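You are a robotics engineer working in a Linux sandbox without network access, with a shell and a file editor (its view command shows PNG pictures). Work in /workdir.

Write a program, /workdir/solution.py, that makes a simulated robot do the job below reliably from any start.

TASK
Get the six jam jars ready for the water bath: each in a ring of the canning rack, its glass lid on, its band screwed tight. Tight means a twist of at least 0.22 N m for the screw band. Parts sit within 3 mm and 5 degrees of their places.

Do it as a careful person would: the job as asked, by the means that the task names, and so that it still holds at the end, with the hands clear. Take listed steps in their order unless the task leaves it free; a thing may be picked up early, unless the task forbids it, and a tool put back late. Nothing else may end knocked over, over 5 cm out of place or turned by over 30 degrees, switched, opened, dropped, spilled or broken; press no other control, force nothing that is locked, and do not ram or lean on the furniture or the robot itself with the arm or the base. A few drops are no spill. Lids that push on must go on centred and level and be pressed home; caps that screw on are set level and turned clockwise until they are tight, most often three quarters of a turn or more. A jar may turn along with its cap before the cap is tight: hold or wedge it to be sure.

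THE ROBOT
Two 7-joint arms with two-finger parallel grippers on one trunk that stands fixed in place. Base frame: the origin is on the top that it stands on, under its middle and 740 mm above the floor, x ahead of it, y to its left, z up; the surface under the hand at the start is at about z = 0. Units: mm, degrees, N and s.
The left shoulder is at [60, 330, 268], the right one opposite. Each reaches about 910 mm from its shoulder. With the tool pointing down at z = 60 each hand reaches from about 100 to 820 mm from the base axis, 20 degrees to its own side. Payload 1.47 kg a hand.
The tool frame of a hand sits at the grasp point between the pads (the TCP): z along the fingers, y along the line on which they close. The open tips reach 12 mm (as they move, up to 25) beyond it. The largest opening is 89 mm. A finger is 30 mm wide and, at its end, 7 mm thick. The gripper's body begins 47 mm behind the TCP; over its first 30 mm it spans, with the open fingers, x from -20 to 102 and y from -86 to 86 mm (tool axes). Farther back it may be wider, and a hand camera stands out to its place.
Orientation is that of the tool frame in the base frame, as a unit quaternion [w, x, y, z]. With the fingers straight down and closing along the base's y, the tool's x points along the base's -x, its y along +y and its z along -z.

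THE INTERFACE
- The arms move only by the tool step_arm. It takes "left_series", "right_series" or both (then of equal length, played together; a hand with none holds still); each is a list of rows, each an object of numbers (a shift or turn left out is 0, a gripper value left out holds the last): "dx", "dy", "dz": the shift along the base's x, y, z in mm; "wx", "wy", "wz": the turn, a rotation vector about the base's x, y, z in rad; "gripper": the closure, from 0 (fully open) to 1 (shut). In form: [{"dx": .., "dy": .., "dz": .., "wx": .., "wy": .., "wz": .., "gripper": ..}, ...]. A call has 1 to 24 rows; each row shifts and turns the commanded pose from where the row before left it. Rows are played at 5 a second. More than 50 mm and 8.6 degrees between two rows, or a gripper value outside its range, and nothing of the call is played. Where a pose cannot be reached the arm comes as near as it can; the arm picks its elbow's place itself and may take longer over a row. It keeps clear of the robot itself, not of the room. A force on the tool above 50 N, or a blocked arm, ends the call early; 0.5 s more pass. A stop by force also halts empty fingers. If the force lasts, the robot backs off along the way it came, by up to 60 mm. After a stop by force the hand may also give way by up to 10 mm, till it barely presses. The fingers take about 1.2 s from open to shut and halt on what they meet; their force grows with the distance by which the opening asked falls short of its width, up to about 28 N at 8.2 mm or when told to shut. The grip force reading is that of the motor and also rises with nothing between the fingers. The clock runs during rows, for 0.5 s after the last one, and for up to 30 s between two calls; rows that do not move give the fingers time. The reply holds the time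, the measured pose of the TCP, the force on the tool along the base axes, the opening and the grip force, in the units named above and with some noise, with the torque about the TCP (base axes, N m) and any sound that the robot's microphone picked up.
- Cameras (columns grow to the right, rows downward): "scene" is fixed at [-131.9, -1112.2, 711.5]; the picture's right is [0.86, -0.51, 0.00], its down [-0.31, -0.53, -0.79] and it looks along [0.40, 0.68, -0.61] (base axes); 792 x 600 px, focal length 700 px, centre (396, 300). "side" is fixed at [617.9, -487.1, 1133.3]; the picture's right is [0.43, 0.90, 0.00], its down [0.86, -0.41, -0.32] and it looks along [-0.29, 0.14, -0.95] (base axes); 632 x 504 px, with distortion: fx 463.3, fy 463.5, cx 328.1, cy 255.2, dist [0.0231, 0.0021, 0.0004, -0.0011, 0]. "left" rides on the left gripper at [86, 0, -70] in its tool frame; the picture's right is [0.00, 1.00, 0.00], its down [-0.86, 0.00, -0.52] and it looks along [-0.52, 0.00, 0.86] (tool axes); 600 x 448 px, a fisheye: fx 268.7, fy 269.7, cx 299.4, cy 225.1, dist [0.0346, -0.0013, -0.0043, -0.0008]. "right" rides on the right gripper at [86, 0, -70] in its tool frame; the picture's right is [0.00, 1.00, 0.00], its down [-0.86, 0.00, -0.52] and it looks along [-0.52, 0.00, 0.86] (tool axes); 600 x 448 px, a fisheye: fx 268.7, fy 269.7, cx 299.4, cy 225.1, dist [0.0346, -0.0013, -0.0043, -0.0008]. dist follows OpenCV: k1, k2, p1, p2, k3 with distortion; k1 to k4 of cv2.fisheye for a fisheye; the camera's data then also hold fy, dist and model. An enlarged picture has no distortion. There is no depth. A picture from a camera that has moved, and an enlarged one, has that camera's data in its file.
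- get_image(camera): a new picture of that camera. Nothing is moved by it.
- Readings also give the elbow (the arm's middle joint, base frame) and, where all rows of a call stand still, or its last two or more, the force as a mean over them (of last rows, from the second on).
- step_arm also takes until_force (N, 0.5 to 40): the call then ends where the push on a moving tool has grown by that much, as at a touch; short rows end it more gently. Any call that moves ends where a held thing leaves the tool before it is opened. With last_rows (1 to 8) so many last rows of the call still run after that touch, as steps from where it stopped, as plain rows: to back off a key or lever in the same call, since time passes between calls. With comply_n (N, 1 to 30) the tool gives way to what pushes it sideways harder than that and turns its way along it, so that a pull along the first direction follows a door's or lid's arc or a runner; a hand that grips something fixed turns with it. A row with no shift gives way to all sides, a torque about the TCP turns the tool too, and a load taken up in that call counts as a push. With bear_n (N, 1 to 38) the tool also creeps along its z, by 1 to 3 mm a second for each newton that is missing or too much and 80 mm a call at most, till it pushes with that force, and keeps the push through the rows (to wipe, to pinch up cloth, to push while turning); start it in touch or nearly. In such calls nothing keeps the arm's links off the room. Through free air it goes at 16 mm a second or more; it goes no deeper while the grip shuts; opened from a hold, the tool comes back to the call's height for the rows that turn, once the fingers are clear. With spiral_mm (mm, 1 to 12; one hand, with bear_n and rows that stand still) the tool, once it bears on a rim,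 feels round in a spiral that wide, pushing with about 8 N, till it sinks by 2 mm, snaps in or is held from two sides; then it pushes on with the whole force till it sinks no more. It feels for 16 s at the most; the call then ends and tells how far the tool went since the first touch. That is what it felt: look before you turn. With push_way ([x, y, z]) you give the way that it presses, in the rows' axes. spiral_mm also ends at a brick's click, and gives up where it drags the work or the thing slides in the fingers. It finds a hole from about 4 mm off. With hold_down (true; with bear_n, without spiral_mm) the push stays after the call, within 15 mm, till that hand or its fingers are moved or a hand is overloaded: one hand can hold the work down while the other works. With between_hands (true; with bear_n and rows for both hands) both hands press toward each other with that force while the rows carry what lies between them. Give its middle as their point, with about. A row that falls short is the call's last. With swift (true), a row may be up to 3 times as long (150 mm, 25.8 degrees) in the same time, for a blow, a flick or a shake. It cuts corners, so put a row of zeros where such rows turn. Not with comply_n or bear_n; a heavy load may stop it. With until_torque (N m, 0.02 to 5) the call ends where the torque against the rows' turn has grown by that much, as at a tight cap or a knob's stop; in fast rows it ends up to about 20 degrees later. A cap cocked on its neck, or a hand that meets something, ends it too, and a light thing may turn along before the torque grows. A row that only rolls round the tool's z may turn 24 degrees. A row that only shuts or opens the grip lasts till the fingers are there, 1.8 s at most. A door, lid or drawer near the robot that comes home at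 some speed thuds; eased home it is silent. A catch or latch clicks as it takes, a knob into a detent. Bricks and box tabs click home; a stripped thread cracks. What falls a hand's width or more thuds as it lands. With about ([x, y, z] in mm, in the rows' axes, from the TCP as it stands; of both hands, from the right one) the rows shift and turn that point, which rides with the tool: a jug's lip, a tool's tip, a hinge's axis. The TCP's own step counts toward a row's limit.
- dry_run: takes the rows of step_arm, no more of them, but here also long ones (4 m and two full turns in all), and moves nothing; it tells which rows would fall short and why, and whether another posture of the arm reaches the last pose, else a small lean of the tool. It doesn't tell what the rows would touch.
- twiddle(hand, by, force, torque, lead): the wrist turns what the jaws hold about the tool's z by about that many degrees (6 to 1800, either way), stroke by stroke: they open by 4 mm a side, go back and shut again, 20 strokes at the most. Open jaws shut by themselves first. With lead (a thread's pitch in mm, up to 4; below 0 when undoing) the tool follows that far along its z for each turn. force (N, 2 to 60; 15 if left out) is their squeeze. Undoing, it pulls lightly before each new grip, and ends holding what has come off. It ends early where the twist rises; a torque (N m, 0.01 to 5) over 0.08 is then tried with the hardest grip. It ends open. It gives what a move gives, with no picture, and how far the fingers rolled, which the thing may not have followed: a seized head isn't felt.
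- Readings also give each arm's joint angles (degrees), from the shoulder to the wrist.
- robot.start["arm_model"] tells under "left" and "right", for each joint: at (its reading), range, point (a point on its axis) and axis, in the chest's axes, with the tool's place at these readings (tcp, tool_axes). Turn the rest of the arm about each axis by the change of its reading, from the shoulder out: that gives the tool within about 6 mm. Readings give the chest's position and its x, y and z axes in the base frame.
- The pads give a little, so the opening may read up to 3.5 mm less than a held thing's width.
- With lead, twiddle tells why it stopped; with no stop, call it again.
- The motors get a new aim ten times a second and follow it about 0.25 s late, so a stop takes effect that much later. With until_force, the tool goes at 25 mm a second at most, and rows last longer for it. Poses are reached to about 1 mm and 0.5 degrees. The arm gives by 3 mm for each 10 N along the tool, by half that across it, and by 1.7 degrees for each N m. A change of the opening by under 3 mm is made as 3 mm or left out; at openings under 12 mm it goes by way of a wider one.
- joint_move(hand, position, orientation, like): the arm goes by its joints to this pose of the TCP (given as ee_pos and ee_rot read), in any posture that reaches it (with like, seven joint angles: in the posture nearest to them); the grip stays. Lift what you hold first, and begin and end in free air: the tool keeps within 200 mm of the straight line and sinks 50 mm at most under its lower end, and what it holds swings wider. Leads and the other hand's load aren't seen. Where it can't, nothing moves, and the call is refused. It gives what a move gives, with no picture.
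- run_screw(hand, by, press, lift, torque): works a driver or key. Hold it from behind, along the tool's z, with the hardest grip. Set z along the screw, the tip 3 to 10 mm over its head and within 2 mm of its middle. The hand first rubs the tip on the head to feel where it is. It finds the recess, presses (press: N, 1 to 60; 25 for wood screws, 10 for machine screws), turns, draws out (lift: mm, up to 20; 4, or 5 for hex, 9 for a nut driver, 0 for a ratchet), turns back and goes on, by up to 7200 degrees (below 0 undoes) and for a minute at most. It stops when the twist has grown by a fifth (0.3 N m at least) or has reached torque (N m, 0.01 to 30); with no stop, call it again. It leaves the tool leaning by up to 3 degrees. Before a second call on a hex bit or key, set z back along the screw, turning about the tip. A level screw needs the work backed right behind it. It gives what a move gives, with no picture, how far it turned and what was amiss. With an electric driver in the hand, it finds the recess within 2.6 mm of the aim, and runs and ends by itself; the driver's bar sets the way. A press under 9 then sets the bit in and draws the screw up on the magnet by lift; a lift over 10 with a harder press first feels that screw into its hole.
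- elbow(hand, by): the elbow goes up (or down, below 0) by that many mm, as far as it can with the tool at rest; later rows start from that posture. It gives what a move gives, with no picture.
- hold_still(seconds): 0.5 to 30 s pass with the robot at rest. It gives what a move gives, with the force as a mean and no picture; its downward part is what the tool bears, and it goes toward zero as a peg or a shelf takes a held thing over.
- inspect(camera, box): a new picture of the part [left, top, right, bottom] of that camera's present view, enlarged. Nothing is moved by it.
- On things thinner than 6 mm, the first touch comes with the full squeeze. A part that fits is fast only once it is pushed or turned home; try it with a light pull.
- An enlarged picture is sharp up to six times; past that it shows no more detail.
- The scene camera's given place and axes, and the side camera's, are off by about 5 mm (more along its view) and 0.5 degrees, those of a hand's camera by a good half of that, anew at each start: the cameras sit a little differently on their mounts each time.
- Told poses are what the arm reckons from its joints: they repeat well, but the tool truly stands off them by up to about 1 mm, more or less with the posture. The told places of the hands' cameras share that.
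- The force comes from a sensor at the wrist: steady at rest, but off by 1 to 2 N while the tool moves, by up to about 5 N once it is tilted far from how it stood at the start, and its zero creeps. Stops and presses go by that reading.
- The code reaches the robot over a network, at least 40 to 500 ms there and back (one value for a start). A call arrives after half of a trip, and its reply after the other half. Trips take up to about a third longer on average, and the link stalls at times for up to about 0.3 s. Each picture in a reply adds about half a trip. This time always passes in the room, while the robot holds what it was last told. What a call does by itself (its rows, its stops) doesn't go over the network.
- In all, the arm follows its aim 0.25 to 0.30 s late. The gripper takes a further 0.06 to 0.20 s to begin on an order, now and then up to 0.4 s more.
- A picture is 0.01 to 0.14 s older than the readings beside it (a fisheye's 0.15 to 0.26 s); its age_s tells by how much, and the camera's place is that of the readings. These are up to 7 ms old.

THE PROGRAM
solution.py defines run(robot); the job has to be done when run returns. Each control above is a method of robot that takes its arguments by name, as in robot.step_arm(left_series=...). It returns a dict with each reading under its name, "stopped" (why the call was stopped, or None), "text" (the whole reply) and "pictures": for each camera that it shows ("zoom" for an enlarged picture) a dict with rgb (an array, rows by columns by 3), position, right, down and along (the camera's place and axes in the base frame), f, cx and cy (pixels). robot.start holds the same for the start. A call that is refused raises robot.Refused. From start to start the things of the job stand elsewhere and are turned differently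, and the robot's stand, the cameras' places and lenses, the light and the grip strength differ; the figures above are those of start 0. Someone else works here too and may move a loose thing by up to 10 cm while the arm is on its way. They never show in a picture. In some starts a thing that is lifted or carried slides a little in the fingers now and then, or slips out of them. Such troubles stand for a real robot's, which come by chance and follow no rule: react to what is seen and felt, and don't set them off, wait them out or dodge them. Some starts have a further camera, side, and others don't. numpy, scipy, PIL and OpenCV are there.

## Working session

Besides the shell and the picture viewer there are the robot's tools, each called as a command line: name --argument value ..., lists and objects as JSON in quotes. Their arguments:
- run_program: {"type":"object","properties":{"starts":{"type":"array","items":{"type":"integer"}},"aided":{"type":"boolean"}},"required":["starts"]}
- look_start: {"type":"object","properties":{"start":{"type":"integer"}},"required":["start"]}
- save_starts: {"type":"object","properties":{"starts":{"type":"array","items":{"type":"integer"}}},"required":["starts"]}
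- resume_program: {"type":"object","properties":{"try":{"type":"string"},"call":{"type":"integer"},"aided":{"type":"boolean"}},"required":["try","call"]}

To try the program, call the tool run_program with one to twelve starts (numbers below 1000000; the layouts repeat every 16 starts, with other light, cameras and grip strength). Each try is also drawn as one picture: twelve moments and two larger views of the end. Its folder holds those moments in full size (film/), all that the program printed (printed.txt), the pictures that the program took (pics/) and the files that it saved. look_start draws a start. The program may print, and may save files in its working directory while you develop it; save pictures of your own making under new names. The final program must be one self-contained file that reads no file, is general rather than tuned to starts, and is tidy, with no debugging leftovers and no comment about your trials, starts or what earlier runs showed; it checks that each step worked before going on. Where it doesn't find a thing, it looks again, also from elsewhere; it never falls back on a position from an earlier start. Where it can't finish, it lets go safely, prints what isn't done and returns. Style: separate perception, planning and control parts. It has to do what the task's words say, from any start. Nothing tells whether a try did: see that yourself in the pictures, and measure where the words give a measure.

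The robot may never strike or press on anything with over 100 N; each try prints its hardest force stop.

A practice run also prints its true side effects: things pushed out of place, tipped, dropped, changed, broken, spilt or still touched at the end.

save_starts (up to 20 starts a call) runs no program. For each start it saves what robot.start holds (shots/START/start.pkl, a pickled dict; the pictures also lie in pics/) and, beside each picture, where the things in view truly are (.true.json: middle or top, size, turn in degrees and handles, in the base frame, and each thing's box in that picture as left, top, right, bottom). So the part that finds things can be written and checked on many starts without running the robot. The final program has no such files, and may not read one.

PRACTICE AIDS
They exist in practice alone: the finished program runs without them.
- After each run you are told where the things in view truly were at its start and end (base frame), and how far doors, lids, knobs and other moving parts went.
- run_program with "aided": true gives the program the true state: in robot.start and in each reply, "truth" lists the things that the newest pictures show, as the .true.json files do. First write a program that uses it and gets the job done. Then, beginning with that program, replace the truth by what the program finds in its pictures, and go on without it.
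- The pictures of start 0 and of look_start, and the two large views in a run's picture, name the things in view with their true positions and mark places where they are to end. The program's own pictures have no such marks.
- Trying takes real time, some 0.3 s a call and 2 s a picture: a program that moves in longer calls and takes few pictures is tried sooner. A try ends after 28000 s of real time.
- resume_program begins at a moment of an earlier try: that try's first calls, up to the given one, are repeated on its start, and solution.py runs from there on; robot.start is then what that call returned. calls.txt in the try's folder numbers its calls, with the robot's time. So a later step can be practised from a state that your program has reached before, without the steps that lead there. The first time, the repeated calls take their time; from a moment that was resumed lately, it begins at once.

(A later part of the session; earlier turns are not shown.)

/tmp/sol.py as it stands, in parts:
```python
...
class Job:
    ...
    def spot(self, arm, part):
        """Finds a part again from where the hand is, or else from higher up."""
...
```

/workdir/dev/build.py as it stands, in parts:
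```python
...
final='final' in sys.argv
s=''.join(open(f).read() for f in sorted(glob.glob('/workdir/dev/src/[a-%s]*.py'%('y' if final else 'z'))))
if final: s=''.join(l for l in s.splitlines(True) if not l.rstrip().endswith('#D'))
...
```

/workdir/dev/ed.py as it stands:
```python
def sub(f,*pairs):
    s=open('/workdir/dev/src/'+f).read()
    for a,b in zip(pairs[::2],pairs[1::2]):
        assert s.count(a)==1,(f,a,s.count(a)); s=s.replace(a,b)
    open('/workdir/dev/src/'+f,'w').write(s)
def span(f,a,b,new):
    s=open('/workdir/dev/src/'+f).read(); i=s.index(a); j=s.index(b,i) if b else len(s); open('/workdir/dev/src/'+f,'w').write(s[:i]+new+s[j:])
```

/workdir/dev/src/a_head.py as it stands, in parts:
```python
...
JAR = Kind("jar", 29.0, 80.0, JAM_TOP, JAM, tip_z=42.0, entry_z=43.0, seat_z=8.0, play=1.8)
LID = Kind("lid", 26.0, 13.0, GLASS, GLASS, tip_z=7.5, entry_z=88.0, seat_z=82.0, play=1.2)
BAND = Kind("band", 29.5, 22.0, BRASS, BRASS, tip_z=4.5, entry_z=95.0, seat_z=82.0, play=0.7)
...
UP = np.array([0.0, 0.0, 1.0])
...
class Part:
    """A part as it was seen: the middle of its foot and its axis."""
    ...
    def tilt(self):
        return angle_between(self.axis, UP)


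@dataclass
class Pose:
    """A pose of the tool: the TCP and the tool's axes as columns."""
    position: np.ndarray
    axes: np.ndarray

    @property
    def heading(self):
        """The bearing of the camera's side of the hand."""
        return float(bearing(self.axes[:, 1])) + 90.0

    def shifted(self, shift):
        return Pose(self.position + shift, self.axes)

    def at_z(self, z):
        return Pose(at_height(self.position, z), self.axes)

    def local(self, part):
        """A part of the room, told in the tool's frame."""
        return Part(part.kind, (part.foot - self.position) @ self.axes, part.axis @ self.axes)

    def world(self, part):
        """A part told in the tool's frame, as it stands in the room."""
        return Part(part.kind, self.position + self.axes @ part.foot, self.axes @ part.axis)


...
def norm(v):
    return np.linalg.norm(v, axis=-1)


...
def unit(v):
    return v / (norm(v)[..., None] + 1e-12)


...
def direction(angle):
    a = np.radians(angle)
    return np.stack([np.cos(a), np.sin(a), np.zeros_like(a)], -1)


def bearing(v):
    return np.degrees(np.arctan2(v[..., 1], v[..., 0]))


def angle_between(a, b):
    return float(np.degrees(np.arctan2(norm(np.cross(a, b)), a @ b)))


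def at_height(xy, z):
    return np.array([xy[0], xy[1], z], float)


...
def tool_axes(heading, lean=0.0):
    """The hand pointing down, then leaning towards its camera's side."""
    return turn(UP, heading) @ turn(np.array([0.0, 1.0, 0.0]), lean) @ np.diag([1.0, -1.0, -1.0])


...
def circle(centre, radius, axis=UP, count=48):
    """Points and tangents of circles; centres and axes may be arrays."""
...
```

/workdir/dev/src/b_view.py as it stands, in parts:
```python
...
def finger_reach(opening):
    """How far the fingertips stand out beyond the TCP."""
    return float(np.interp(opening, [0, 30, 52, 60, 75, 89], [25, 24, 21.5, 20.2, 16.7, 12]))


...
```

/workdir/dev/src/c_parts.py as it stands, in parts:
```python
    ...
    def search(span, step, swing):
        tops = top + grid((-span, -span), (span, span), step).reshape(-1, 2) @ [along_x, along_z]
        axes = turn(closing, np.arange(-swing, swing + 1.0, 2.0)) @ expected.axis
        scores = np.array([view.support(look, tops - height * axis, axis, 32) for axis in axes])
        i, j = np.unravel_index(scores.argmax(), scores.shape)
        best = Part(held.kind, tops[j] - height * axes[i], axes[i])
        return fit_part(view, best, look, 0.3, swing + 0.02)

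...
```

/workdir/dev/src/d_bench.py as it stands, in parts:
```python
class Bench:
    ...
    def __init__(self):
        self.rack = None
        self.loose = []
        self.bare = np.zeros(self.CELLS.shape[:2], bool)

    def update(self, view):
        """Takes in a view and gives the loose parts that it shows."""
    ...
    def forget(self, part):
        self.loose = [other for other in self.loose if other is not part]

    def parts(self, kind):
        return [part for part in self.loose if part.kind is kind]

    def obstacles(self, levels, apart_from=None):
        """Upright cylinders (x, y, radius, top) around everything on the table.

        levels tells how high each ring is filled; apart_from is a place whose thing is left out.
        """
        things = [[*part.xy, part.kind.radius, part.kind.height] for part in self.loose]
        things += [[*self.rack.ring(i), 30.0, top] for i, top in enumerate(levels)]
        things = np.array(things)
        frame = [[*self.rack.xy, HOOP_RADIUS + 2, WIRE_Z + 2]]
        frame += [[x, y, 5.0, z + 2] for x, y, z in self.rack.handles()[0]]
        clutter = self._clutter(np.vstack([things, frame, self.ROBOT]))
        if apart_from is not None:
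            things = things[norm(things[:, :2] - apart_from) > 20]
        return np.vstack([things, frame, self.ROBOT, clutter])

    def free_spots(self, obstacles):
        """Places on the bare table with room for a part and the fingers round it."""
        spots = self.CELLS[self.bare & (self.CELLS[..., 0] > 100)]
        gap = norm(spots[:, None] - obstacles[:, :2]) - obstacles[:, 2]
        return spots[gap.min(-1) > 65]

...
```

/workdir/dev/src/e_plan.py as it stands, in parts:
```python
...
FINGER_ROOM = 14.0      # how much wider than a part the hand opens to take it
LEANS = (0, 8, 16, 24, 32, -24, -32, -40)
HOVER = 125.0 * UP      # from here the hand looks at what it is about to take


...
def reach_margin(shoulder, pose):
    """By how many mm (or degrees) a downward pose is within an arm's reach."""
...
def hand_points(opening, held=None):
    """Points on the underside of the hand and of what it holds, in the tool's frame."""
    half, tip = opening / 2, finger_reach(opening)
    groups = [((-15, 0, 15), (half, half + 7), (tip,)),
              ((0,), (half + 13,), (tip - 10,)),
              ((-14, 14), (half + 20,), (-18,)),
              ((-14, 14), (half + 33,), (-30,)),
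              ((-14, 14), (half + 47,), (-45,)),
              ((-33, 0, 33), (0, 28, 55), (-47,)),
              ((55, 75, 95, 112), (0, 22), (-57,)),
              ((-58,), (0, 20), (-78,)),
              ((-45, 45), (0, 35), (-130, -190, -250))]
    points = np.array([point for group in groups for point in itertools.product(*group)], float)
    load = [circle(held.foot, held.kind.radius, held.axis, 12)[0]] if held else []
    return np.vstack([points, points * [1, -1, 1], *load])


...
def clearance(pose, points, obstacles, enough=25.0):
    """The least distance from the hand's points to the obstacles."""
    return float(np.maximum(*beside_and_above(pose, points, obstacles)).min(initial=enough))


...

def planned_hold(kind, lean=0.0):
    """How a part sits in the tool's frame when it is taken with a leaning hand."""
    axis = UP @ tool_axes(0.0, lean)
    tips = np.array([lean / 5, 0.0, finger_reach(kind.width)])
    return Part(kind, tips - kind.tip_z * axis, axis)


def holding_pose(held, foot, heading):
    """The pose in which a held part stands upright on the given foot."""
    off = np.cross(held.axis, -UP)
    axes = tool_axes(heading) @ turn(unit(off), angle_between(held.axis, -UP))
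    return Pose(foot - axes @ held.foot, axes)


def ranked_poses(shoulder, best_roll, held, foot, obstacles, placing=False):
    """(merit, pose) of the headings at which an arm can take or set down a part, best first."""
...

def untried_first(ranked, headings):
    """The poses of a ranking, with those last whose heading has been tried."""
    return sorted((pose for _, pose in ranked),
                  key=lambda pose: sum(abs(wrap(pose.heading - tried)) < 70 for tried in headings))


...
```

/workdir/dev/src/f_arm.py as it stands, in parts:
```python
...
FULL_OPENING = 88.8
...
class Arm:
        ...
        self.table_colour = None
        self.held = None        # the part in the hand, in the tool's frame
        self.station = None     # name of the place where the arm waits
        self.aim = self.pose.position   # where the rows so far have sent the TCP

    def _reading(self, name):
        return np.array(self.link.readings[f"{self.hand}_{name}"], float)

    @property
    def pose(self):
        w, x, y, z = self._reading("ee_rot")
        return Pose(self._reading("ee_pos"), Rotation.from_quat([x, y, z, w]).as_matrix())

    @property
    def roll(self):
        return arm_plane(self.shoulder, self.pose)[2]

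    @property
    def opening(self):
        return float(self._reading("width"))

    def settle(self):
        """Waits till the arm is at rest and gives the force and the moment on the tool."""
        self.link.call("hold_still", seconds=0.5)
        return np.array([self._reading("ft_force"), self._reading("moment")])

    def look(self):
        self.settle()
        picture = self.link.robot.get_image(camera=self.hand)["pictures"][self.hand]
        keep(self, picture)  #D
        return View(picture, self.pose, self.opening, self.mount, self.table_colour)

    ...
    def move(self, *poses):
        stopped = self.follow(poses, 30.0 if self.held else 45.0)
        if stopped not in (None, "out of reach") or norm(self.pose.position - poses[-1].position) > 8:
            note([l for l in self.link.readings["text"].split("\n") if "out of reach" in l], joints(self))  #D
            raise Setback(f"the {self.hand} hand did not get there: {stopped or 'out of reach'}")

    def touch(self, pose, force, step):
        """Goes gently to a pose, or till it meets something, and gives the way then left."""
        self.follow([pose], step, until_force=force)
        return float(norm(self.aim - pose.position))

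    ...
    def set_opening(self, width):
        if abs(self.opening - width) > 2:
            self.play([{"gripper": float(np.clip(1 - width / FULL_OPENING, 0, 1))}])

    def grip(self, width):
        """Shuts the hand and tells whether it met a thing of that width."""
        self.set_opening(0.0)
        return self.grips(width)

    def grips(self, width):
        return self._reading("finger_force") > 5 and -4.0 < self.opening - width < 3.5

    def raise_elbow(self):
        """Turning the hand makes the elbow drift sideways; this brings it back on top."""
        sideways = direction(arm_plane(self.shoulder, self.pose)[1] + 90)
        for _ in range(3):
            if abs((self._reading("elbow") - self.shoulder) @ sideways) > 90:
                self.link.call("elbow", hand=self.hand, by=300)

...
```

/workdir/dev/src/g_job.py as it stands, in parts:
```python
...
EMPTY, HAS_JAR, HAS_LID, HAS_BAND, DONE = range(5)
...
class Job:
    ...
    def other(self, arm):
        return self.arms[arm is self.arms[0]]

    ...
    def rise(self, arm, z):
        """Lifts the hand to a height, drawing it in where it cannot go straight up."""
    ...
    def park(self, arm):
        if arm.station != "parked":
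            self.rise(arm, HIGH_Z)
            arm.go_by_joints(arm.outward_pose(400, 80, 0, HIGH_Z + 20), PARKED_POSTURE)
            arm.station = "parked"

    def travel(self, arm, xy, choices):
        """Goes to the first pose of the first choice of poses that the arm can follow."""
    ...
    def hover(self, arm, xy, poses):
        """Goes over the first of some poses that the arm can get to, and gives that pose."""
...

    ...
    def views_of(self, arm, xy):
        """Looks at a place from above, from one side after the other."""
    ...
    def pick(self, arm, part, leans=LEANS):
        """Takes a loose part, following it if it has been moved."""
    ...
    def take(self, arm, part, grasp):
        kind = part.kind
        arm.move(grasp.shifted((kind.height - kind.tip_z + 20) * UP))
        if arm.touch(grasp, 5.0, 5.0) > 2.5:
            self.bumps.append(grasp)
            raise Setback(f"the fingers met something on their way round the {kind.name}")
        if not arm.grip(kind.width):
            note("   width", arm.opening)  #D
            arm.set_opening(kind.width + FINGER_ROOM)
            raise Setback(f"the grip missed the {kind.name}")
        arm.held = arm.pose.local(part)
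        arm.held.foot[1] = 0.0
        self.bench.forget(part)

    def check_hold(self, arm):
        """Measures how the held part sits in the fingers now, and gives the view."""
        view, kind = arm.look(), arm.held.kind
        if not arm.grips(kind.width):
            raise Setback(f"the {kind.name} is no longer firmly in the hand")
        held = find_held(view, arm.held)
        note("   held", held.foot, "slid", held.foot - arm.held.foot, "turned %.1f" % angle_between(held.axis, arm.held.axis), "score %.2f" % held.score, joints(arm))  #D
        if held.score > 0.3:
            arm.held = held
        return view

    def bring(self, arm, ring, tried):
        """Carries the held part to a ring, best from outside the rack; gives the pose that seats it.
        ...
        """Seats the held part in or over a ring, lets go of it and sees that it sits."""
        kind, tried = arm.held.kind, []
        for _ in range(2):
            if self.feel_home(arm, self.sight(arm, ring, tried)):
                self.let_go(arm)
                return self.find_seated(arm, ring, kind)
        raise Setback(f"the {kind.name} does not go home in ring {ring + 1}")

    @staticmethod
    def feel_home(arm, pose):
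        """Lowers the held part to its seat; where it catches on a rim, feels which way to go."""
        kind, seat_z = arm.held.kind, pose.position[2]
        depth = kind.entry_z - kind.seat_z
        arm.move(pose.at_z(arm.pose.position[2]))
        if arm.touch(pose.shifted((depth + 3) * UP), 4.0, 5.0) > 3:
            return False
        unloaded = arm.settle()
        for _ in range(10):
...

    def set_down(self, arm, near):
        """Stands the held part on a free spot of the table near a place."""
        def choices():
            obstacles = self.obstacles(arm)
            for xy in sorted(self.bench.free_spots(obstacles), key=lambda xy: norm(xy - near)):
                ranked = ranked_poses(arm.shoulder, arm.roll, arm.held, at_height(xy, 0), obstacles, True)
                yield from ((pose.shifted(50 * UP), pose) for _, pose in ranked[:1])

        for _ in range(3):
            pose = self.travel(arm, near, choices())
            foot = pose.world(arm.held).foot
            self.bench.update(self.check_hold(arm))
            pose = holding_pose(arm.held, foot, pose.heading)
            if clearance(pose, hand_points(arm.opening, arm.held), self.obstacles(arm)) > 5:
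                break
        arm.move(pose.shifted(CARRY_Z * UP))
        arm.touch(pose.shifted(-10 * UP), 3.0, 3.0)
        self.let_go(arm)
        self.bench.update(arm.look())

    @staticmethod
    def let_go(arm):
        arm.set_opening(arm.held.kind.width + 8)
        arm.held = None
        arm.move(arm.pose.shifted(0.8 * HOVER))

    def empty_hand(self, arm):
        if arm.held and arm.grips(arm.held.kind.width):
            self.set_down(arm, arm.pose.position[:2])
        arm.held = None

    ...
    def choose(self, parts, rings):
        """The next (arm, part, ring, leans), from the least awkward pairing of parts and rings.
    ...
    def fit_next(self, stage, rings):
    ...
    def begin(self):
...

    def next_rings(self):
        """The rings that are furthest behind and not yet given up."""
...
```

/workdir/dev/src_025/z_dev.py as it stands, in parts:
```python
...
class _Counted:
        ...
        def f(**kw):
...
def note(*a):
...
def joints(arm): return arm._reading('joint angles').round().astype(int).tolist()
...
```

run_program --starts '[32,37]' --aided true

```text
start 32: the program ran to its end; ended at 1548 s after 847 calls; force stops 0; side effects: none; picture: runs/026_start32/film.png
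truly, at the start (base frame, mm): canning rack middle [378.0, -288.0, 35.0], turned -93.0 degrees; red jam jar middle [310.0, -109.0, 40.0], turned 25.0 degrees; glass lid middle [152.0, -216.0, 7.0], turned -87.0 degrees; red jam jar middle [354.0, 13.0, 40.0], turned -98.0 degrees; glass lid middle [191.0, -92.0, 7.0], turned -73.0 degrees; red jam jar middle [239.0, -9.0, 40.0], turned 96.0 degrees; glass lid middle [130.0, 82.0, 7.0], turned 176.0 degrees; red jam jar middle [550.0, 176.0, 40.0], turned -116.0 degrees; glass lid middle [120.0, -555.0, 7.0], turned 11.0 degrees; red jam jar middle [409.0, -84.0, 40.0], turned -123.0 degrees; glass lid middle [367.0, -627.0, 7.0], turned -66.0 degrees; red jam jar middle [466.0, 22.0, 40.0], turned -97.0 degrees; glass lid middle [285.0, -777.0, 7.0], turned -48.0 degrees; screw band middle [320.0, -499.0, 11.0], turned 174.0 degrees; screw band middle [443.0, -538.0, 11.0], turned -178.0 degrees; screw band middle [414.0, -756.0, 11.0], turned -170.0 degrees
truly, at the end (base frame, mm): canning rack middle [378.0, -288.0, 35.0], turned -93.0 degrees; red jam jar middle [449.0, -251.0, 48.0], turned 58.0 degrees; glass lid middle [311.0, -245.0, 88.0], turned 68.0 degrees; red jam jar middle [307.0, -324.0, 48.0], turned -73.0 degrees; glass lid middle [382.0, -209.0, 88.0], turned -24.0 degrees; red jam jar middle [445.0, -332.0, 48.0], turned -66.0 degrees; glass lid middle [307.0, -324.0, 88.0], turned 159.0 degrees; red jam jar middle [312.0, -245.0, 48.0], turned -167.0 degrees; glass lid middle [445.0, -332.0, 88.0], turned -174.0 degrees; red jam jar middle [382.0, -209.0, 48.0], turned -167.0 degrees; glass lid middle [449.0, -251.0, 88.0], turned 172.0 degrees; red jam jar middle [374.0, -368.0, 48.0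], turned -146.0 degrees; glass lid middle [374.0, -368.0, 88.0], turned 89.0 degrees; screw band middle [374.0, -368.0, 87.0], turned 160.0 degrees; screw band middle [382.0, -209.0, 87.0], turned 142.0 degrees; screw band middle [307.0, -324.0, 87.0], turned 134.0 degrees
[316 637s] SETBACK the grip missed the lid
[847 1548s] end [4, 4, 4, 4, 4, 4] real 1983

start 37: the program ran to its end; ended at 1893 s after 902 calls; force stops 0; side effects: none; picture: runs/026_start37/film.png
truly, at the start (base frame, mm): canning rack middle [374.0, 10.0, 35.0], turned -84.0 degrees; red jam jar middle [167.0, 7.0, 40.0], turned 165.0 degrees; glass lid middle [205.0, 407.0, 7.0], turned -32.0 degrees; red jam jar middle [127.0, 149.0, 40.0], turned 125.0 degrees; glass lid middle [209.0, 235.0, 7.0], turned -7.0 degrees; red jam jar middle [354.0, 312.0, 40.0], turned -59.0 degrees; glass lid middle [356.0, 418.0, 7.0], turned -54.0 degrees; red jam jar middle [381.0, 214.0, 40.0], turned -166.0 degrees; glass lid middle [150.0, -112.0, 7.0], turned -175.0 degrees; red jam jar middle [456.0, 341.0, 40.0], turned -71.0 degrees; glass lid middle [235.0, -213.0, 7.0], turned 70.0 degrees; red jam jar middle [577.0, 335.0, 40.0], turned -154.0 degrees; glass lid middle [358.0, -421.0, 7.0], turned 103.0 degrees; screw band middle [330.0, -190.0, 11.0], turned -89.0 degrees; screw band middle [469.0, -186.0, 11.0], turned 86.0 degrees; screw band middle [124.0, -215.0, 11.0], turned -9.0 degrees
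truly, at the end (base frame, mm): canning rack middle [374.0, 10.0, 35.0], turned -84.0 degrees; red jam jar middle [383.0, -68.0, 48.0], turned -21.0 degrees; glass lid middle [365.0, 88.0, 88.0], turned 52.0 degrees; red jam jar middle [447.0, -22.0, 48.0], turned -151.0 degrees; glass lid middle [439.0, 59.0, 88.0], turned -13.0 degrees; red jam jar middle [439.0, 59.0, 48.0], turned -25.0 degrees; glass lid middle [299.0, 42.0, 88.0], turned -112.0 degrees; red jam jar middle [365.0, 88.0, 48.0], turned -170.0 degrees; glass lid middle [383.0, -68.0, 88.0], turned -11.0 degrees; red jam jar middle [300.0, 43.0, 48.0], turned -63.0 degrees; glass lid middle [308.0, -39.0, 88.0], turned 14.0 degrees; red jam jar middle [309.0, -39.0, 48.0], turned -3.0 degrees; glass lid middle [447.0, -22.0, 88.0], turned -6.0 degrees; screw band middle [300.0, 43.0, 87.0], turned -70.0 degrees; screw band middle [365.0, 88.0, 87.0], turned -13.0 degrees; screw band middle [439.0, 59.0, 87.0], turned 9.0 degrees
[204 501s] SETBACK the grip missed the jar
[227 540s] MOVED a jar is no longer where it was seen
[342 778s] SETBACK the lid slipped out of the hand
[902 1892s] end [4, 4, 4, 4, 4, 4] real 2404
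```

```bash
cd /workdir; cat > dev/rep2.py <<'E'
"""per placement: kind, held score, base offset/score, touches"""
import sys,re
for run in sys.argv[1:]:
    out=[];cur=''
    for l in open(f'/workdir/runs/{run}/log.txt'):
        t=l.split('] ',1)[-1].strip()
        if re.match(r'(jar|lid|band|closed jar) \[',t): out.append(cur); cur=t[0].upper()+('l' if 'left' in t else 'r')
        elif t.startswith('screw'): out.append(cur); cur='S'
        elif t.startswith('pick') and 'lean 0' not in t: cur+='^'+re.search(r'lean (\d+)',t).group(1)
        elif t.startswith('held'): cur+=' h'+re.search(r'score .\.(\d+)',t).group(1)
        elif t.startswith('base'): cur+=' b'+(re.search(r"'.\.(\d+)'",t).group(1) if 'None' not in t else '--')
        elif t.startswith('touched'): cur+=' %d'%round(float(t.split()[2]))
        elif 'SETBACK' in t or 'MOVED' in t: cur+=' !'
        elif 'dry:' in t: cur+='d'
    print(run,' | '.join(out+[cur]))
E
python3 dev/rep2.py 026_start32 026_start37; grep -B3 -A7 "grip missed" runs/026_start3[27]/log.txt | grep -E "pick|width|\] (lid|jar) [0-9]" | cut -c25-150; grep -B2 -A8 "left the tool" runs/026_start37/log.txt | cut -c1-190 | grep -v rack
```

```text
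026_start32  | Jr h65 0 | Jr h71 0 | Jr h59 0 | Jr h73 0 | Jr h70 0 | Jl h60 0 | Lr h83 b82 0 | Lr h69 b80 0 | Lr h78 b94 0 | Lr h55 b85 0 | Lr ! | Lr h74 b85 0 | Lr^16 h82 b82 0 | Br h75 b94 0 | Br h51 b94 0 | Br h95 b89 0 | Br h92 b96 0 | Br h94 b87 0 | Br^24 h73 b71 0 | S h90 -1 | S h79 0 | S h87 30 0 | S h67 1 | S h68 0 | S h88 0
026_start37  | Jl h55 0 | Jl h49 1 | Jl h64 0 | Jl h72 0 | Jr h72 0 | Jl^8 ! | Jl ! | Jl^24 h55 0 | Ll h75 b93 0 | Ll^16 h82 b81 0 | Lr h71 b88 0 | Lr h57 b91 -2 | Lr^8 ! | Ll h55 b93 0 | Ll^16 h67 b71 -1 | Br h72 b94 0 | Br h96 b96 0 | Br h64 b93 0 | Br h68 b94 5 0 | Br h67 b94 6 0 | Br^24 h75 b84 -1 | S h88 32 1 | S h83 0 | S h96 29 -2 | S h85 2 | S h89 0 | S h85 0
-[312 629s]    pick [ 284.7 -777.5] moved 0.6 room 25.0 score 0.98 lean 0 [-27, 13, -38, 116, 10, 54, -138]
-[315 635s]    width 0.0
-[330 657s] jar 0 []
-[330 657s] lid 2 [[150, -215], [198, -767]]
-[200 490s]    pick [ 126.5  149.5] moved 1.1 room 25.0 score 0.92 lean 8 [17, -69, 42, 159, 33, 91, -39]
-[203 499s]    width 0.0
-[218 524s] jar 2 [[109, 213], [126, 149]]
-[218 524s] lid 6 [[208, 237], [148, -113], [234, -213], [206, 410], [355, 418], [358, -421]]
[337 767s]    pick [ 233.8 -212.8] moved 0.7 room 22.9 score 0.97 lean 8 [13, -50, 26, 165, 15, 69, -51]
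[341 774s]    way [243, -189, 62] [265, -117, 88] [275, -64, 133]
[342 778s]    stop: stopped in row 11 (right hand): the held thing left the tool; the commanded [275.4 -65.  133.8] 11
[342 778s] SETBACK the lid slipped out of the hand
[359 811s] jar 0 []
[359 811s] lid 2 [[238, -57], [208, 236]]
[359 811s] band 6 [[469, -186], [551, -288], [330, -190], [124, -216], [381, -291], [269, -437]]
[359 811s] closed jar 0 []
```

```bash
cd /workdir/dev; cp -r src src_026; cat > /tmp/e.py <<'E'
import sys; sys.path.insert(0,'/workdir/dev')
from ed import *
sub('a_head.py','''        return angle_between(self.axis, UP)
''','''        return angle_between(self.axis, UP)

    @property
    def middle(self):
        return self.along(0.5)

    def along(self, share):
        return self.foot + share * self.kind.height * self.axis

    def hull(self):
        """Points round both of its ends."""
        ends = np.array([self.foot, self.along(1)])
        return circle(ends, self.kind.radius, self.axis, 12)[0].reshape(-1, 3)
''')
sub('e_plan.py','''    load = [circle(held.foot, held.kind.radius, held.axis, 12)[0]] if held else []
    return np.vstack([points, points * [1, -1, 1], *load])''','''    return np.vstack([points, points * [1, -1, 1], *(held.hull() if held else ())])''',
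'''LEANS = (0, 8, 16, 24, 32, -24, -32, -40)
''','''LEANS = (0, 8, 16, 24, 32, -24, -32, -40)
LEAN_LIMITS = (-66.0, 36.0)     # beyond these the hand or its camera meets the table
''')
span('e_plan.py','def planned_hold','def holding_pose','''def upright_lean(axis):
    """The lean of the hand that stands an axis, told in the tool's frame, upright."""
    return np.degrees(np.arctan2(-axis[0], -axis[2]))


def planned_hold(kind, lean=0.0):
    """How a part sits in the tool's frame when it is taken with a leaning hand.

    From the side, the pads take it round the middle.
    """
    axis = UP @ tool_axes(0.0, lean)
    sidelong = np.clip((abs(lean) - 40) / 18, 0, 1)
    contact = np.array([np.clip(lean / 5, -8, 8), 0.0, finger_reach(kind.width) - 8 * sidelong])
    return Part(kind, contact - np.interp(sidelong, [0, 1], [kind.tip_z, 0.45 * kind.height]) * axis, axis)


def stance(held):
    """How a held part can be set down: as near to upright as the hand can lean."""
    up = UP @ tool_axes(0.0, np.clip(upright_lean(held.axis), *LEAN_LIMITS))
    below = ((held.middle - hand_points(held.kind.width, held)) @ up).max()
    return Part(held.kind, held.middle - below * up, up)


''')
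sub('e_plan.py','''def untried_first''','''def righting_grasps(shoulder, part, obstacles):
    """(merit, pose) of the ways to take a fallen part, the better the further they can right it."""
    base = part if part.tilt < 100 else Part(part.kind, part.along(1), -part.axis)
    points = hand_points(part.kind.width + FINGER_ROOM)
    ranked = []
    for heading, lean in itertools.product(range(0, 360, 10), range(-56, 33, 8)):
        axes = tool_axes(bearing(base.axis) + heading, lean)
        skew = abs(90 - angle_between(base.axis, axes[:, 1]))
        pose = Pose(base.middle - axes @ planned_hold(part.kind, upright_lean(base.axis @ axes)).middle, axes)
        margin = min(25, reach_margin(shoulder, pose), reach_margin(shoulder, pose.shifted(HOVER)))
        if skew < 12 and margin > 0 and (room := clearance(pose, points, obstacles, 8.0)) > 0:
            held = pose.local(part)
            tilt_left = angle_between(held.axis, stance(held).axis)
            ranked.append((room + margin / 5 - skew / 2 - tilt_left / 4 - abs(lean) / 16, pose))
    return sorted(ranked, key=lambda item: -item[0])


def untried_first''')
span('f_arm.py','    def grip(self','    def raise_elbow','''    def grip(self, width, slack=4.0):
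        """Shuts the hand and tells whether it met a thing of that width, or by slack less."""
        self.set_opening(0.0)
        return self.gripping and -slack < self.opening - width < 3.5

''')
sub('f_arm.py','''    def settle(self):''','''    @property
    def gripping(self):
        return self._reading("finger_force") > 5 and self.opening > 10

    def settle(self):''')
sub('g_job.py','if not arm.grips(kind.width):','if not arm.gripping:','is no longer firmly in the hand','is no longer in the hand',
'if arm.held and arm.grips(arm.held.kind.width):','if arm.held and arm.gripping:',
'if not arm.grip(kind.width):','if not arm.grip(kind.width, 4.0 if part.tilt < 5 else 14.0):')
span('g_job.py','    def set_down(self','    @staticmethod\n    def let_go','''    def set_down(self, arm, near):
        """Stands the held part on a free spot of the table near a place, and gives that spot."""
        def choices():
            obstacles, held = self.obstacles(arm), stance(arm.held)
            roll = arm.roll if upright_lean(held.axis) > -30 else np.copysign(120, arm.roll)
            for xy in sorted(self.bench.free_spots(obstacles), key=lambda xy: norm(xy - near)):
                ranked = ranked_poses(arm.shoulder, roll, held, at_height(xy, 0), obstacles, True)
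                yield from ((pose.shifted(50 * UP), pose) for _, pose in ranked[:1])

        for _ in range(3):
            pose = self.travel(arm, near, choices())
            foot = pose.world(stance(arm.held)).foot
            self.bench.update(self.check_hold(arm))
            pose = holding_pose(stance(arm.held), foot, pose.heading)
            if clearance(pose, hand_points(arm.opening, arm.held), self.obstacles(arm)) > 2:
                break
        arm.touch(pose.shifted(-10 * UP), 3.0, 3.0)
        note("   set down", foot, "gap %.1f lean %.0f" % (arm.pose.position[2] - pose.position[2], upright_lean(stance(arm.held).axis)), joints(arm))  #D
        self.let_go(arm)
        self.bench.update(arm.look())
        return foot[:2]

''')
sub('d_bench.py','''        things = [[*part.xy, part.kind.radius, part.kind.height] for part in self.loose]
''','''        things = [[*part.xy, part.kind.radius, part.kind.height] for part in self.loose]
        things += [[*part.along(share)[:2], part.kind.radius + 8, part.hull()[:, 2].max()]
                   for part in self.fallen for share in (0.25, 0.75)]
''','''        self.loose = []
''','''        self.loose = []         # parts that stand upright on the table
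        self.fallen = []        # parts that lie in any other way
''')
E
python3 /tmp/e.py; cat > x3.py <<'E'
def truth_at(xy, r=70): return [(t['name'][:3], [int(c) for c in t['centre']], t['tilt']) for t in _R.truth or [] if norm(np.array(t['centre'][:2]) - xy[:2]) < r and 'rack' not in t['name']]
def show(job, arm, xy, tag):
    arm.set_opening(FULL_OPENING); ns = []
    for v in job.views_of(arm, xy): ns.append(_R.n)
    note('SAMPLE', tag, ns, xy, truth_at(xy))
def topple(job, arm, part):
    job.park(job.other(arm)); arm.set_opening(part.kind.width + FINGER_ROOM)
    ranked = righting_grasps(arm.shoulder, part, job.obstacles(arm))
    grasp = job.hover(arm, part.xy, untried_first(ranked, ()))
    job.take(arm, part, grasp); note('took', part.kind.name, 'width', arm.opening, 'lean %.0f' % upright_lean(grasp.axes[2]), joints(arm))
    held = arm.held; keepc = job.check_hold; job.check_hold = lambda a: a.look()
    try: xy = job.set_down(arm, part.xy)
    finally: job.check_hold = keepc
    w = arm.pose.world(held); axis = unit(at_height(w.axis, 0))
    lying = Part(part.kind, at_height(xy, part.kind.radius) - axis * part.kind.height / 2, axis)
    job.bench.fallen.append(lying); show(job, arm, xy, part.kind.name); return lying
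def easy(job, kind):
    arm, part = min(itertools.product(job.arms, job.bench.parts(kind)), key=lambda ap: abs(norm(ap[1].xy - ap[0].shoulder[:2]) - 380))
    return arm, part
def experiment(job):
    rng = np.random.default_rng(int(abs(job.arms[0].pose.position[0]) * 10))
    job.begin()
    def attempt(f):
        try: f()
        except Setback as s:
            note('SETBACK', s)
            for arm in job.arms:
                if arm.held: arm.set_opening(80); arm.held = None
                job.park(arm)
    def flip(kind, twice=False):
        arm, part = easy(job, kind); job.bench.forget(part)
        lying = topple(job, arm, Part(kind, part.along(1), -UP))
        if twice: job.bench.fallen.pop(); topple(job, arm, lying)
    def drop(kind):
        rings = [r for r in range(6) if job.stages[r] == (EMPTY if kind is JAR else HAS_JAR)]
        arm, part, ring, leans = job.choose(job.bench.parts(kind), [rng.choice(rings)])
        job.pick(arm, part, leans or LEANS); pose = job.bring(arm, ring, [])
        off = rng.uniform(8, 45) * direction(pose.heading + 180 + rng.uniform(-80, 80))
        arm.move(arm.pose.shifted(15 * UP), pose.at_z(arm.pose.position[2] + 15).shifted(off)); arm.set_opening(kind.width + 14); arm.held = None
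        job.rise(arm, 230); show(job, arm, job.bench.rack.ring(ring), 'dropped ' + kind.name)
        job.stages[ring] = HAS_BAND
    for _ in range(4): attempt(lambda: job.fit_next(EMPTY, job.next_rings()))
    attempt(lambda: flip(LID)); attempt(lambda: flip(BAND, True)); attempt(lambda: flip(JAR, rng.random() < 0.5))
    for kind in (LID, BAND, JAR): attempt(lambda: drop(kind))
    print(*[l[:150] for l in _LOG if 'SAMPLE' in l], sep='\n')
E
python3 build.py x3.py
```

```text
1783 lines
```

run_program --starts '[33,35,40,46]' --aided true

```text
start 33: the program ran to its end; ended at 636 s after 362 calls; force stops 0; side effects: none; picture: runs/027_start33/film.png
truly, at the start (base frame, mm): canning rack middle [375.0, -87.0, 35.0], turned -83.0 degrees; red jam jar middle [356.0, 107.0, 40.0], turned -92.0 degrees; glass lid middle [131.0, -113.0, 7.0], turned -25.0 degrees; red jam jar middle [252.0, 98.0, 40.0], turned -59.0 degrees; glass lid middle [238.0, 365.0, 7.0], turned 2.0 degrees; red jam jar middle [142.0, 14.0, 40.0], turned 47.0 degrees; glass lid middle [71.0, 156.0, 7.0], turned 177.0 degrees; red jam jar middle [461.0, 107.0, 40.0], turned -90.0 degrees; glass lid middle [428.0, -435.0, 7.0], turned 4.0 degrees; red jam jar middle [309.0, 207.0, 40.0], turned -8.0 degrees; glass lid middle [185.0, -548.0, 7.0], turned 134.0 degrees; red jam jar middle [440.0, 197.0, 40.0], turned 36.0 degrees; glass lid middle [569.0, -365.0, 7.0], turned 47.0 degrees; screw band middle [236.0, -434.0, 11.0], turned -139.0 degrees; screw band middle [185.0, -271.0, 11.0], turned 117.0 degrees; screw band middle [288.0, -558.0, 11.0], turned -150.0 degrees
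truly, at the end (base frame, mm): canning rack middle [375.0, -87.0, 35.0], turned -83.0 degrees; red jam jar middle [365.0, -8.0, 48.0], turned 177.0 degrees; glass lid middle [131.0, -113.0, 7.0], turned -25.0 degrees; red jam jar middle [388.0, -197.0, 82.0], turned -106.0 degrees; glass lid middle [238.0, 365.0, 7.0], turned 2.0 degrees; red jam jar middle [137.0, 36.0, 28.0], turned -162.0 degrees; glass lid middle [71.0, 156.0, 7.0], turned 177.0 degrees; red jam jar middle [446.0, 194.0, 40.0], turned -93.0 degrees; glass lid middle [439.0, -427.0, 7.0], turned 46.0 degrees; red jam jar middle [302.0, -55.0, 48.0], turned -140.0 degrees; glass lid middle [364.0, 8.0, 95.0], turned 156.0 degrees; red jam jar middle [310.0, -134.0, 48.0], turned 154.0 degrees; glass lid middle [569.0, -365.0, 7.0], turned 47.0 degrees; screw band middle [236.0, -434.0, 11.0], turned -139.0 degrees; screw band middle [185.0, -271.0, 11.0], turned 117.0 degrees; screw band middle [234.0, -116.0, 11.0], turned -28.0 degrees
[183 361s] SAMPLE lid [174, 178, 183] [ 420. -460.] [('gla', [439, -427, 7], 0)]
[213 407s] SAMPLE band [205, 209, 213] [ 480. -340.] []
[244 453s] SAMPLE band [236, 240, 244] [ 480. -340.] []
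[274 503s] SAMPLE jar [265, 269, 274] [ 140.   40.] [('red', [137, 36, 28], 90)]
[303 550s] SAMPLE dropped lid [295, 299, 303] [365.2  -6.8] [('red', [365, -8, 48], 0), ('gla', [364, 8, 95], 0)]
[334 596s] SAMPLE dropped band [324, 328, 334] [ 310.4 -134.1] [('red', [310, -134, 48], 0)]
[362 635s] SAMPLE dropped jar [354, 358, 362] [ 383.9 -165.8] [('red', [388, -197, 82], 0)]
[150 309s] SETBACK the grip missed the jar
[362 635s] end [3, 1, 3, 3, 0, 0] real 891

start 35: the program ran to its end; ended at 420 s after 236 calls; force stops 0; side effects: none; picture: runs/027_start35/film.png
truly, at the start (base frame, mm): canning rack middle [362.0, 103.0, 35.0], turned -91.0 degrees; red jam jar middle [350.0, 292.0, 40.0], turned 160.0 degrees; glass lid middle [238.0, 356.0, 7.0], turned 162.0 degrees; red jam jar middle [161.0, 450.0, 40.0], turned -132.0 degrees; glass lid middle [533.0, 436.0, 7.0], turned 43.0 degrees; red jam jar middle [296.0, 449.0, 40.0], turned -6.0 degrees; glass lid middle [123.0, 163.0, 7.0], turned -103.0 degrees; red jam jar middle [480.0, 274.0, 40.0], turned -94.0 degrees; glass lid middle [215.0, -78.0, 7.0], turned 169.0 degrees; red jam jar middle [430.0, 402.0, 40.0], turned 180.0 degrees; glass lid middle [146.0, -164.0, 7.0], turned 98.0 degrees; red jam jar middle [378.0, 493.0, 40.0], turned 166.0 degrees; glass lid middle [348.0, -284.0, 7.0], turned 7.0 degrees; screw band middle [156.0, 37.0, 11.0], turned 87.0 degrees; screw band middle [479.0, -89.0, 11.0], turned -111.0 degrees; screw band middle [355.0, -76.0, 11.0], turned -98.0 degrees
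truly, at the end (base frame, mm): canning rack middle [362.0, 103.0, 35.0], turned -91.0 degrees; red jam jar middle [432.0, 142.0, 48.0], turned 11.0 degrees; glass lid middle [238.0, 356.0, 7.0], turned 162.0 degrees; red jam jar middle [161.0, 450.0, 40.0], turned -132.0 degrees; glass lid middle [533.0, 436.0, 7.0], turned 43.0 degrees; red jam jar middle [293.0, 143.0, 48.0], turned 169.0 degrees; glass lid middle [123.0, 163.0, 7.0], turned -103.0 degrees; red jam jar middle [480.0, 274.0, 40.0], turned -94.0 degrees; glass lid middle [285.0, -60.0, 7.0], turned 76.0 degrees; red jam jar middle [293.0, 64.0, 48.0], turned -160.0 degrees; glass lid middle [146.0, -164.0, 7.0], turned 98.0 degrees; red jam jar middle [363.0, 183.0, 48.0], turned -117.0 degrees; glass lid middle [348.0, -284.0, 7.0], turned 7.0 degrees; screw band middle [183.0, 86.0, 30.0], turned -22.0 degrees; screw band middle [479.0, -89.0, 11.0], turned -111.0 degrees; screw band middle [355.0, -76.0, 11.0], turned -98.0 degrees
Traceback (most recent call last):
  File "solution.py", line 1163, in travel
    arm.move(*way)
    ~~~~~~~~^^^^^^
  File "solution.py", line 1044, in move
    raise Setback(f"the {self.hand} hand did not get there: {stopped or 'out of reach'}")
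<run_path>.Setback: the right hand did not get there: out of reach

During handling of the above exception, another exception occurred:

Traceback (most recent call last):
  File "solution.py", line 1145, in rise
    arm.move(*next(filter(arm.can_follow, ways), ways[-1]))
    ~~~~~~~~^^^^^^^^^^^^^^^^^^^^^^^^^^^^^^^^^^^^^^^^^^^^^^^
  File "solution.py", line 1044, in move
    raise Setback(f"the {self.hand} hand did not get there: {stopped or 'out of reach'}")
<run_path>.Setback: the right hand did not get there: out of reach
[205 364s]    NO WAY 8 [33, 34, 53, 84, 153, -76, -128]
[230 418s] SETBACK the right hand did not get there: out of reach
[236 420s] end [1, 1, 1, 0, 0, 1] real 578

start 40: the program ran to its end; ended at 624 s after 428 calls; force stops 0; side effects: none; picture: runs/027_start40/film.png
truly, at the start (base frame, mm): canning rack middle [357.0, -481.0, 35.0], turned -90.0 degrees; red jam jar middle [178.0, -244.0, 40.0], turned -47.0 degrees; glass lid middle [283.0, -310.0, 7.0], turned -49.0 degrees; red jam jar middle [541.0, -103.0, 40.0], turned -4.0 degrees; glass lid middle [144.0, -121.0, 7.0], turned 109.0 degrees; red jam jar middle [294.0, -103.0, 40.0], turned 162.0 degrees; glass lid middle [434.0, -86.0, 7.0], turned 38.0 degrees; red jam jar middle [422.0, -295.0, 40.0], turned 88.0 degrees; glass lid middle [145.0, -524.0, 7.0], turned 1.0 degrees; red jam jar middle [368.0, -197.0, 40.0], turned -177.0 degrees; glass lid middle [342.0, -839.0, 7.0], turned 139.0 degrees; red jam jar middle [534.0, -197.0, 40.0], turned -83.0 degrees; glass lid middle [130.0, -614.0, 7.0], turned -60.0 degrees; screw band middle [326.0, -655.0, 11.0], turned -110.0 degrees; screw band middle [428.0, -754.0, 11.0], turned -1.0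 degrees; screw band middle [60.0, -766.0, 11.0], turned -117.0 degrees
truly, at the end (base frame, mm): canning rack middle [357.0, -481.0, 35.0], turned -90.0 degrees; red jam jar middle [423.0, -548.0, 82.0], turned -8.0 degrees; glass lid middle [283.0, -310.0, 7.0], turned -49.0 degrees; red jam jar middle [582.0, -101.0, 28.0], turned -17.0 degrees; glass lid middle [144.0, -121.0, 7.0], turned 109.0 degrees; red jam jar middle [357.0, -560.0, 48.0], turned -147.0 degrees; glass lid middle [436.0, -63.0, 7.0], turned -47.0 degrees; red jam jar middle [356.0, -401.0, 48.0], turned -80.0 degrees; glass lid middle [145.0, -524.0, 7.0], turned 1.0 degrees; red jam jar middle [288.0, -521.0, 48.0], turned -40.0 degrees; glass lid middle [342.0, -839.0, 7.0], turned 139.0 degrees; red jam jar middle [426.0, -440.0, 48.0], turned 124.0 degrees; glass lid middle [517.0, -653.0, 7.0], turned -19.0 degrees; screw band middle [300.0, -681.0, 11.0], turned 93.0 degrees; screw band middle [428.0, -755.0, 11.0], turned -1.0 degrees; screw band middle [219.0, -339.0, 11.0], turned -140.0 degrees
[178 336s] SAMPLE lid [169, 173, 178] [ 440. -100.] [('gla', [436, -63, 7], 0)]
[219 394s] SAMPLE band [203, 207, 219] [ 300. -680.] [('scr', [304, -681, 30], 90)]
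[256 443s] SAMPLE band [240, 244, 256] [ 300. -680.] [('scr', [300, -681, 11], 180)]
[342 502s] SAMPLE jar [333, 337, 342] [ 580. -100.] [('red', [582, -101, 28], 90)]
[370 542s] SAMPLE dropped lid [362, 366, 370] [ 356.6 -559.9] [('red', [357, -560, 48], 0)]
[400 586s] SAMPLE dropped band [390, 394, 400] [ 355.6 -399.9] [('red', [356, -401, 48], 0)]
[428 623s] SAMPLE dropped jar [420, 424, 428] [ 425.7 -519.5] [('red', [423, -548, 82], 0)]
[355 527s] SOUND heard: thud
[428 623s] end [3, 0, 1, 3, 3, 1] real 889

start 46: the program ran to its end; ended at 715 s after 364 calls; force stops 0; side effects: none; picture: runs/027_start46/film.png
truly, at the start (base frame, mm): canning rack middle [357.0, 213.0, 35.0], turned 88.0 degrees; red jam jar middle [149.0, 432.0, 40.0], turned 63.0 degrees; glass lid middle [256.0, 384.0, 7.0], turned -158.0 degrees; red jam jar middle [504.0, 435.0, 40.0], turned 175.0 degrees; glass lid middle [388.0, 489.0, 7.0], turned -114.0 degrees; red jam jar middle [366.0, 615.0, 40.0], turned 84.0 degrees; glass lid middle [276.0, 624.0, 7.0], turned -124.0 degrees; red jam jar middle [394.0, 391.0, 40.0], turned -157.0 degrees; glass lid middle [120.0, -175.0, 7.0], turned -111.0 degrees; red jam jar middle [298.0, 490.0, 40.0], turned 50.0 degrees; glass lid middle [478.0, -92.0, 7.0], turned 174.0 degrees; red jam jar middle [534.0, 613.0, 40.0], turned 84.0 degrees; glass lid middle [249.0, 34.0, 7.0], turned -139.0 degrees; screw band middle [266.0, -122.0, 11.0], turned 75.0 degrees; screw band middle [370.0, -101.0, 11.0], turned -168.0 degrees; screw band middle [124.0, 34.0, 11.0], turned -71.0 degrees
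truly, at the end (base frame, mm): 
[194 416s] SAMPLE lid [186, 190, 194] [ 260.  620.] [('gla', [226, 640, 7], 0)]
[228 478s] SAMPLE band [220, 224, 228] [360. -60.] [('scr', [356, -58, 30], 90)]
[257 527s] SAMPLE band [248, 252, 257] [ 280. -220.] []
[304 611s] SAMPLE dropped lid [294, 299, 304] [ 359.6  225.9] []
[334 659s] SAMPLE dropped band [324, 328, 334] [ 288.9  106.7] []
[364 714s] SAMPLE dropped jar [356, 360, 364] [ 428.4  185.1] []
[147 330s] SETBACK the place for the jar in ring 2 is not plainly seen
[162 362s] SETBACK the jar slipped out of the hand
[273 561s] SETBACK the left hand did not get there: out of reach
[364 714s] end [3, 0, 3, 0, 0, 3] real 969
```

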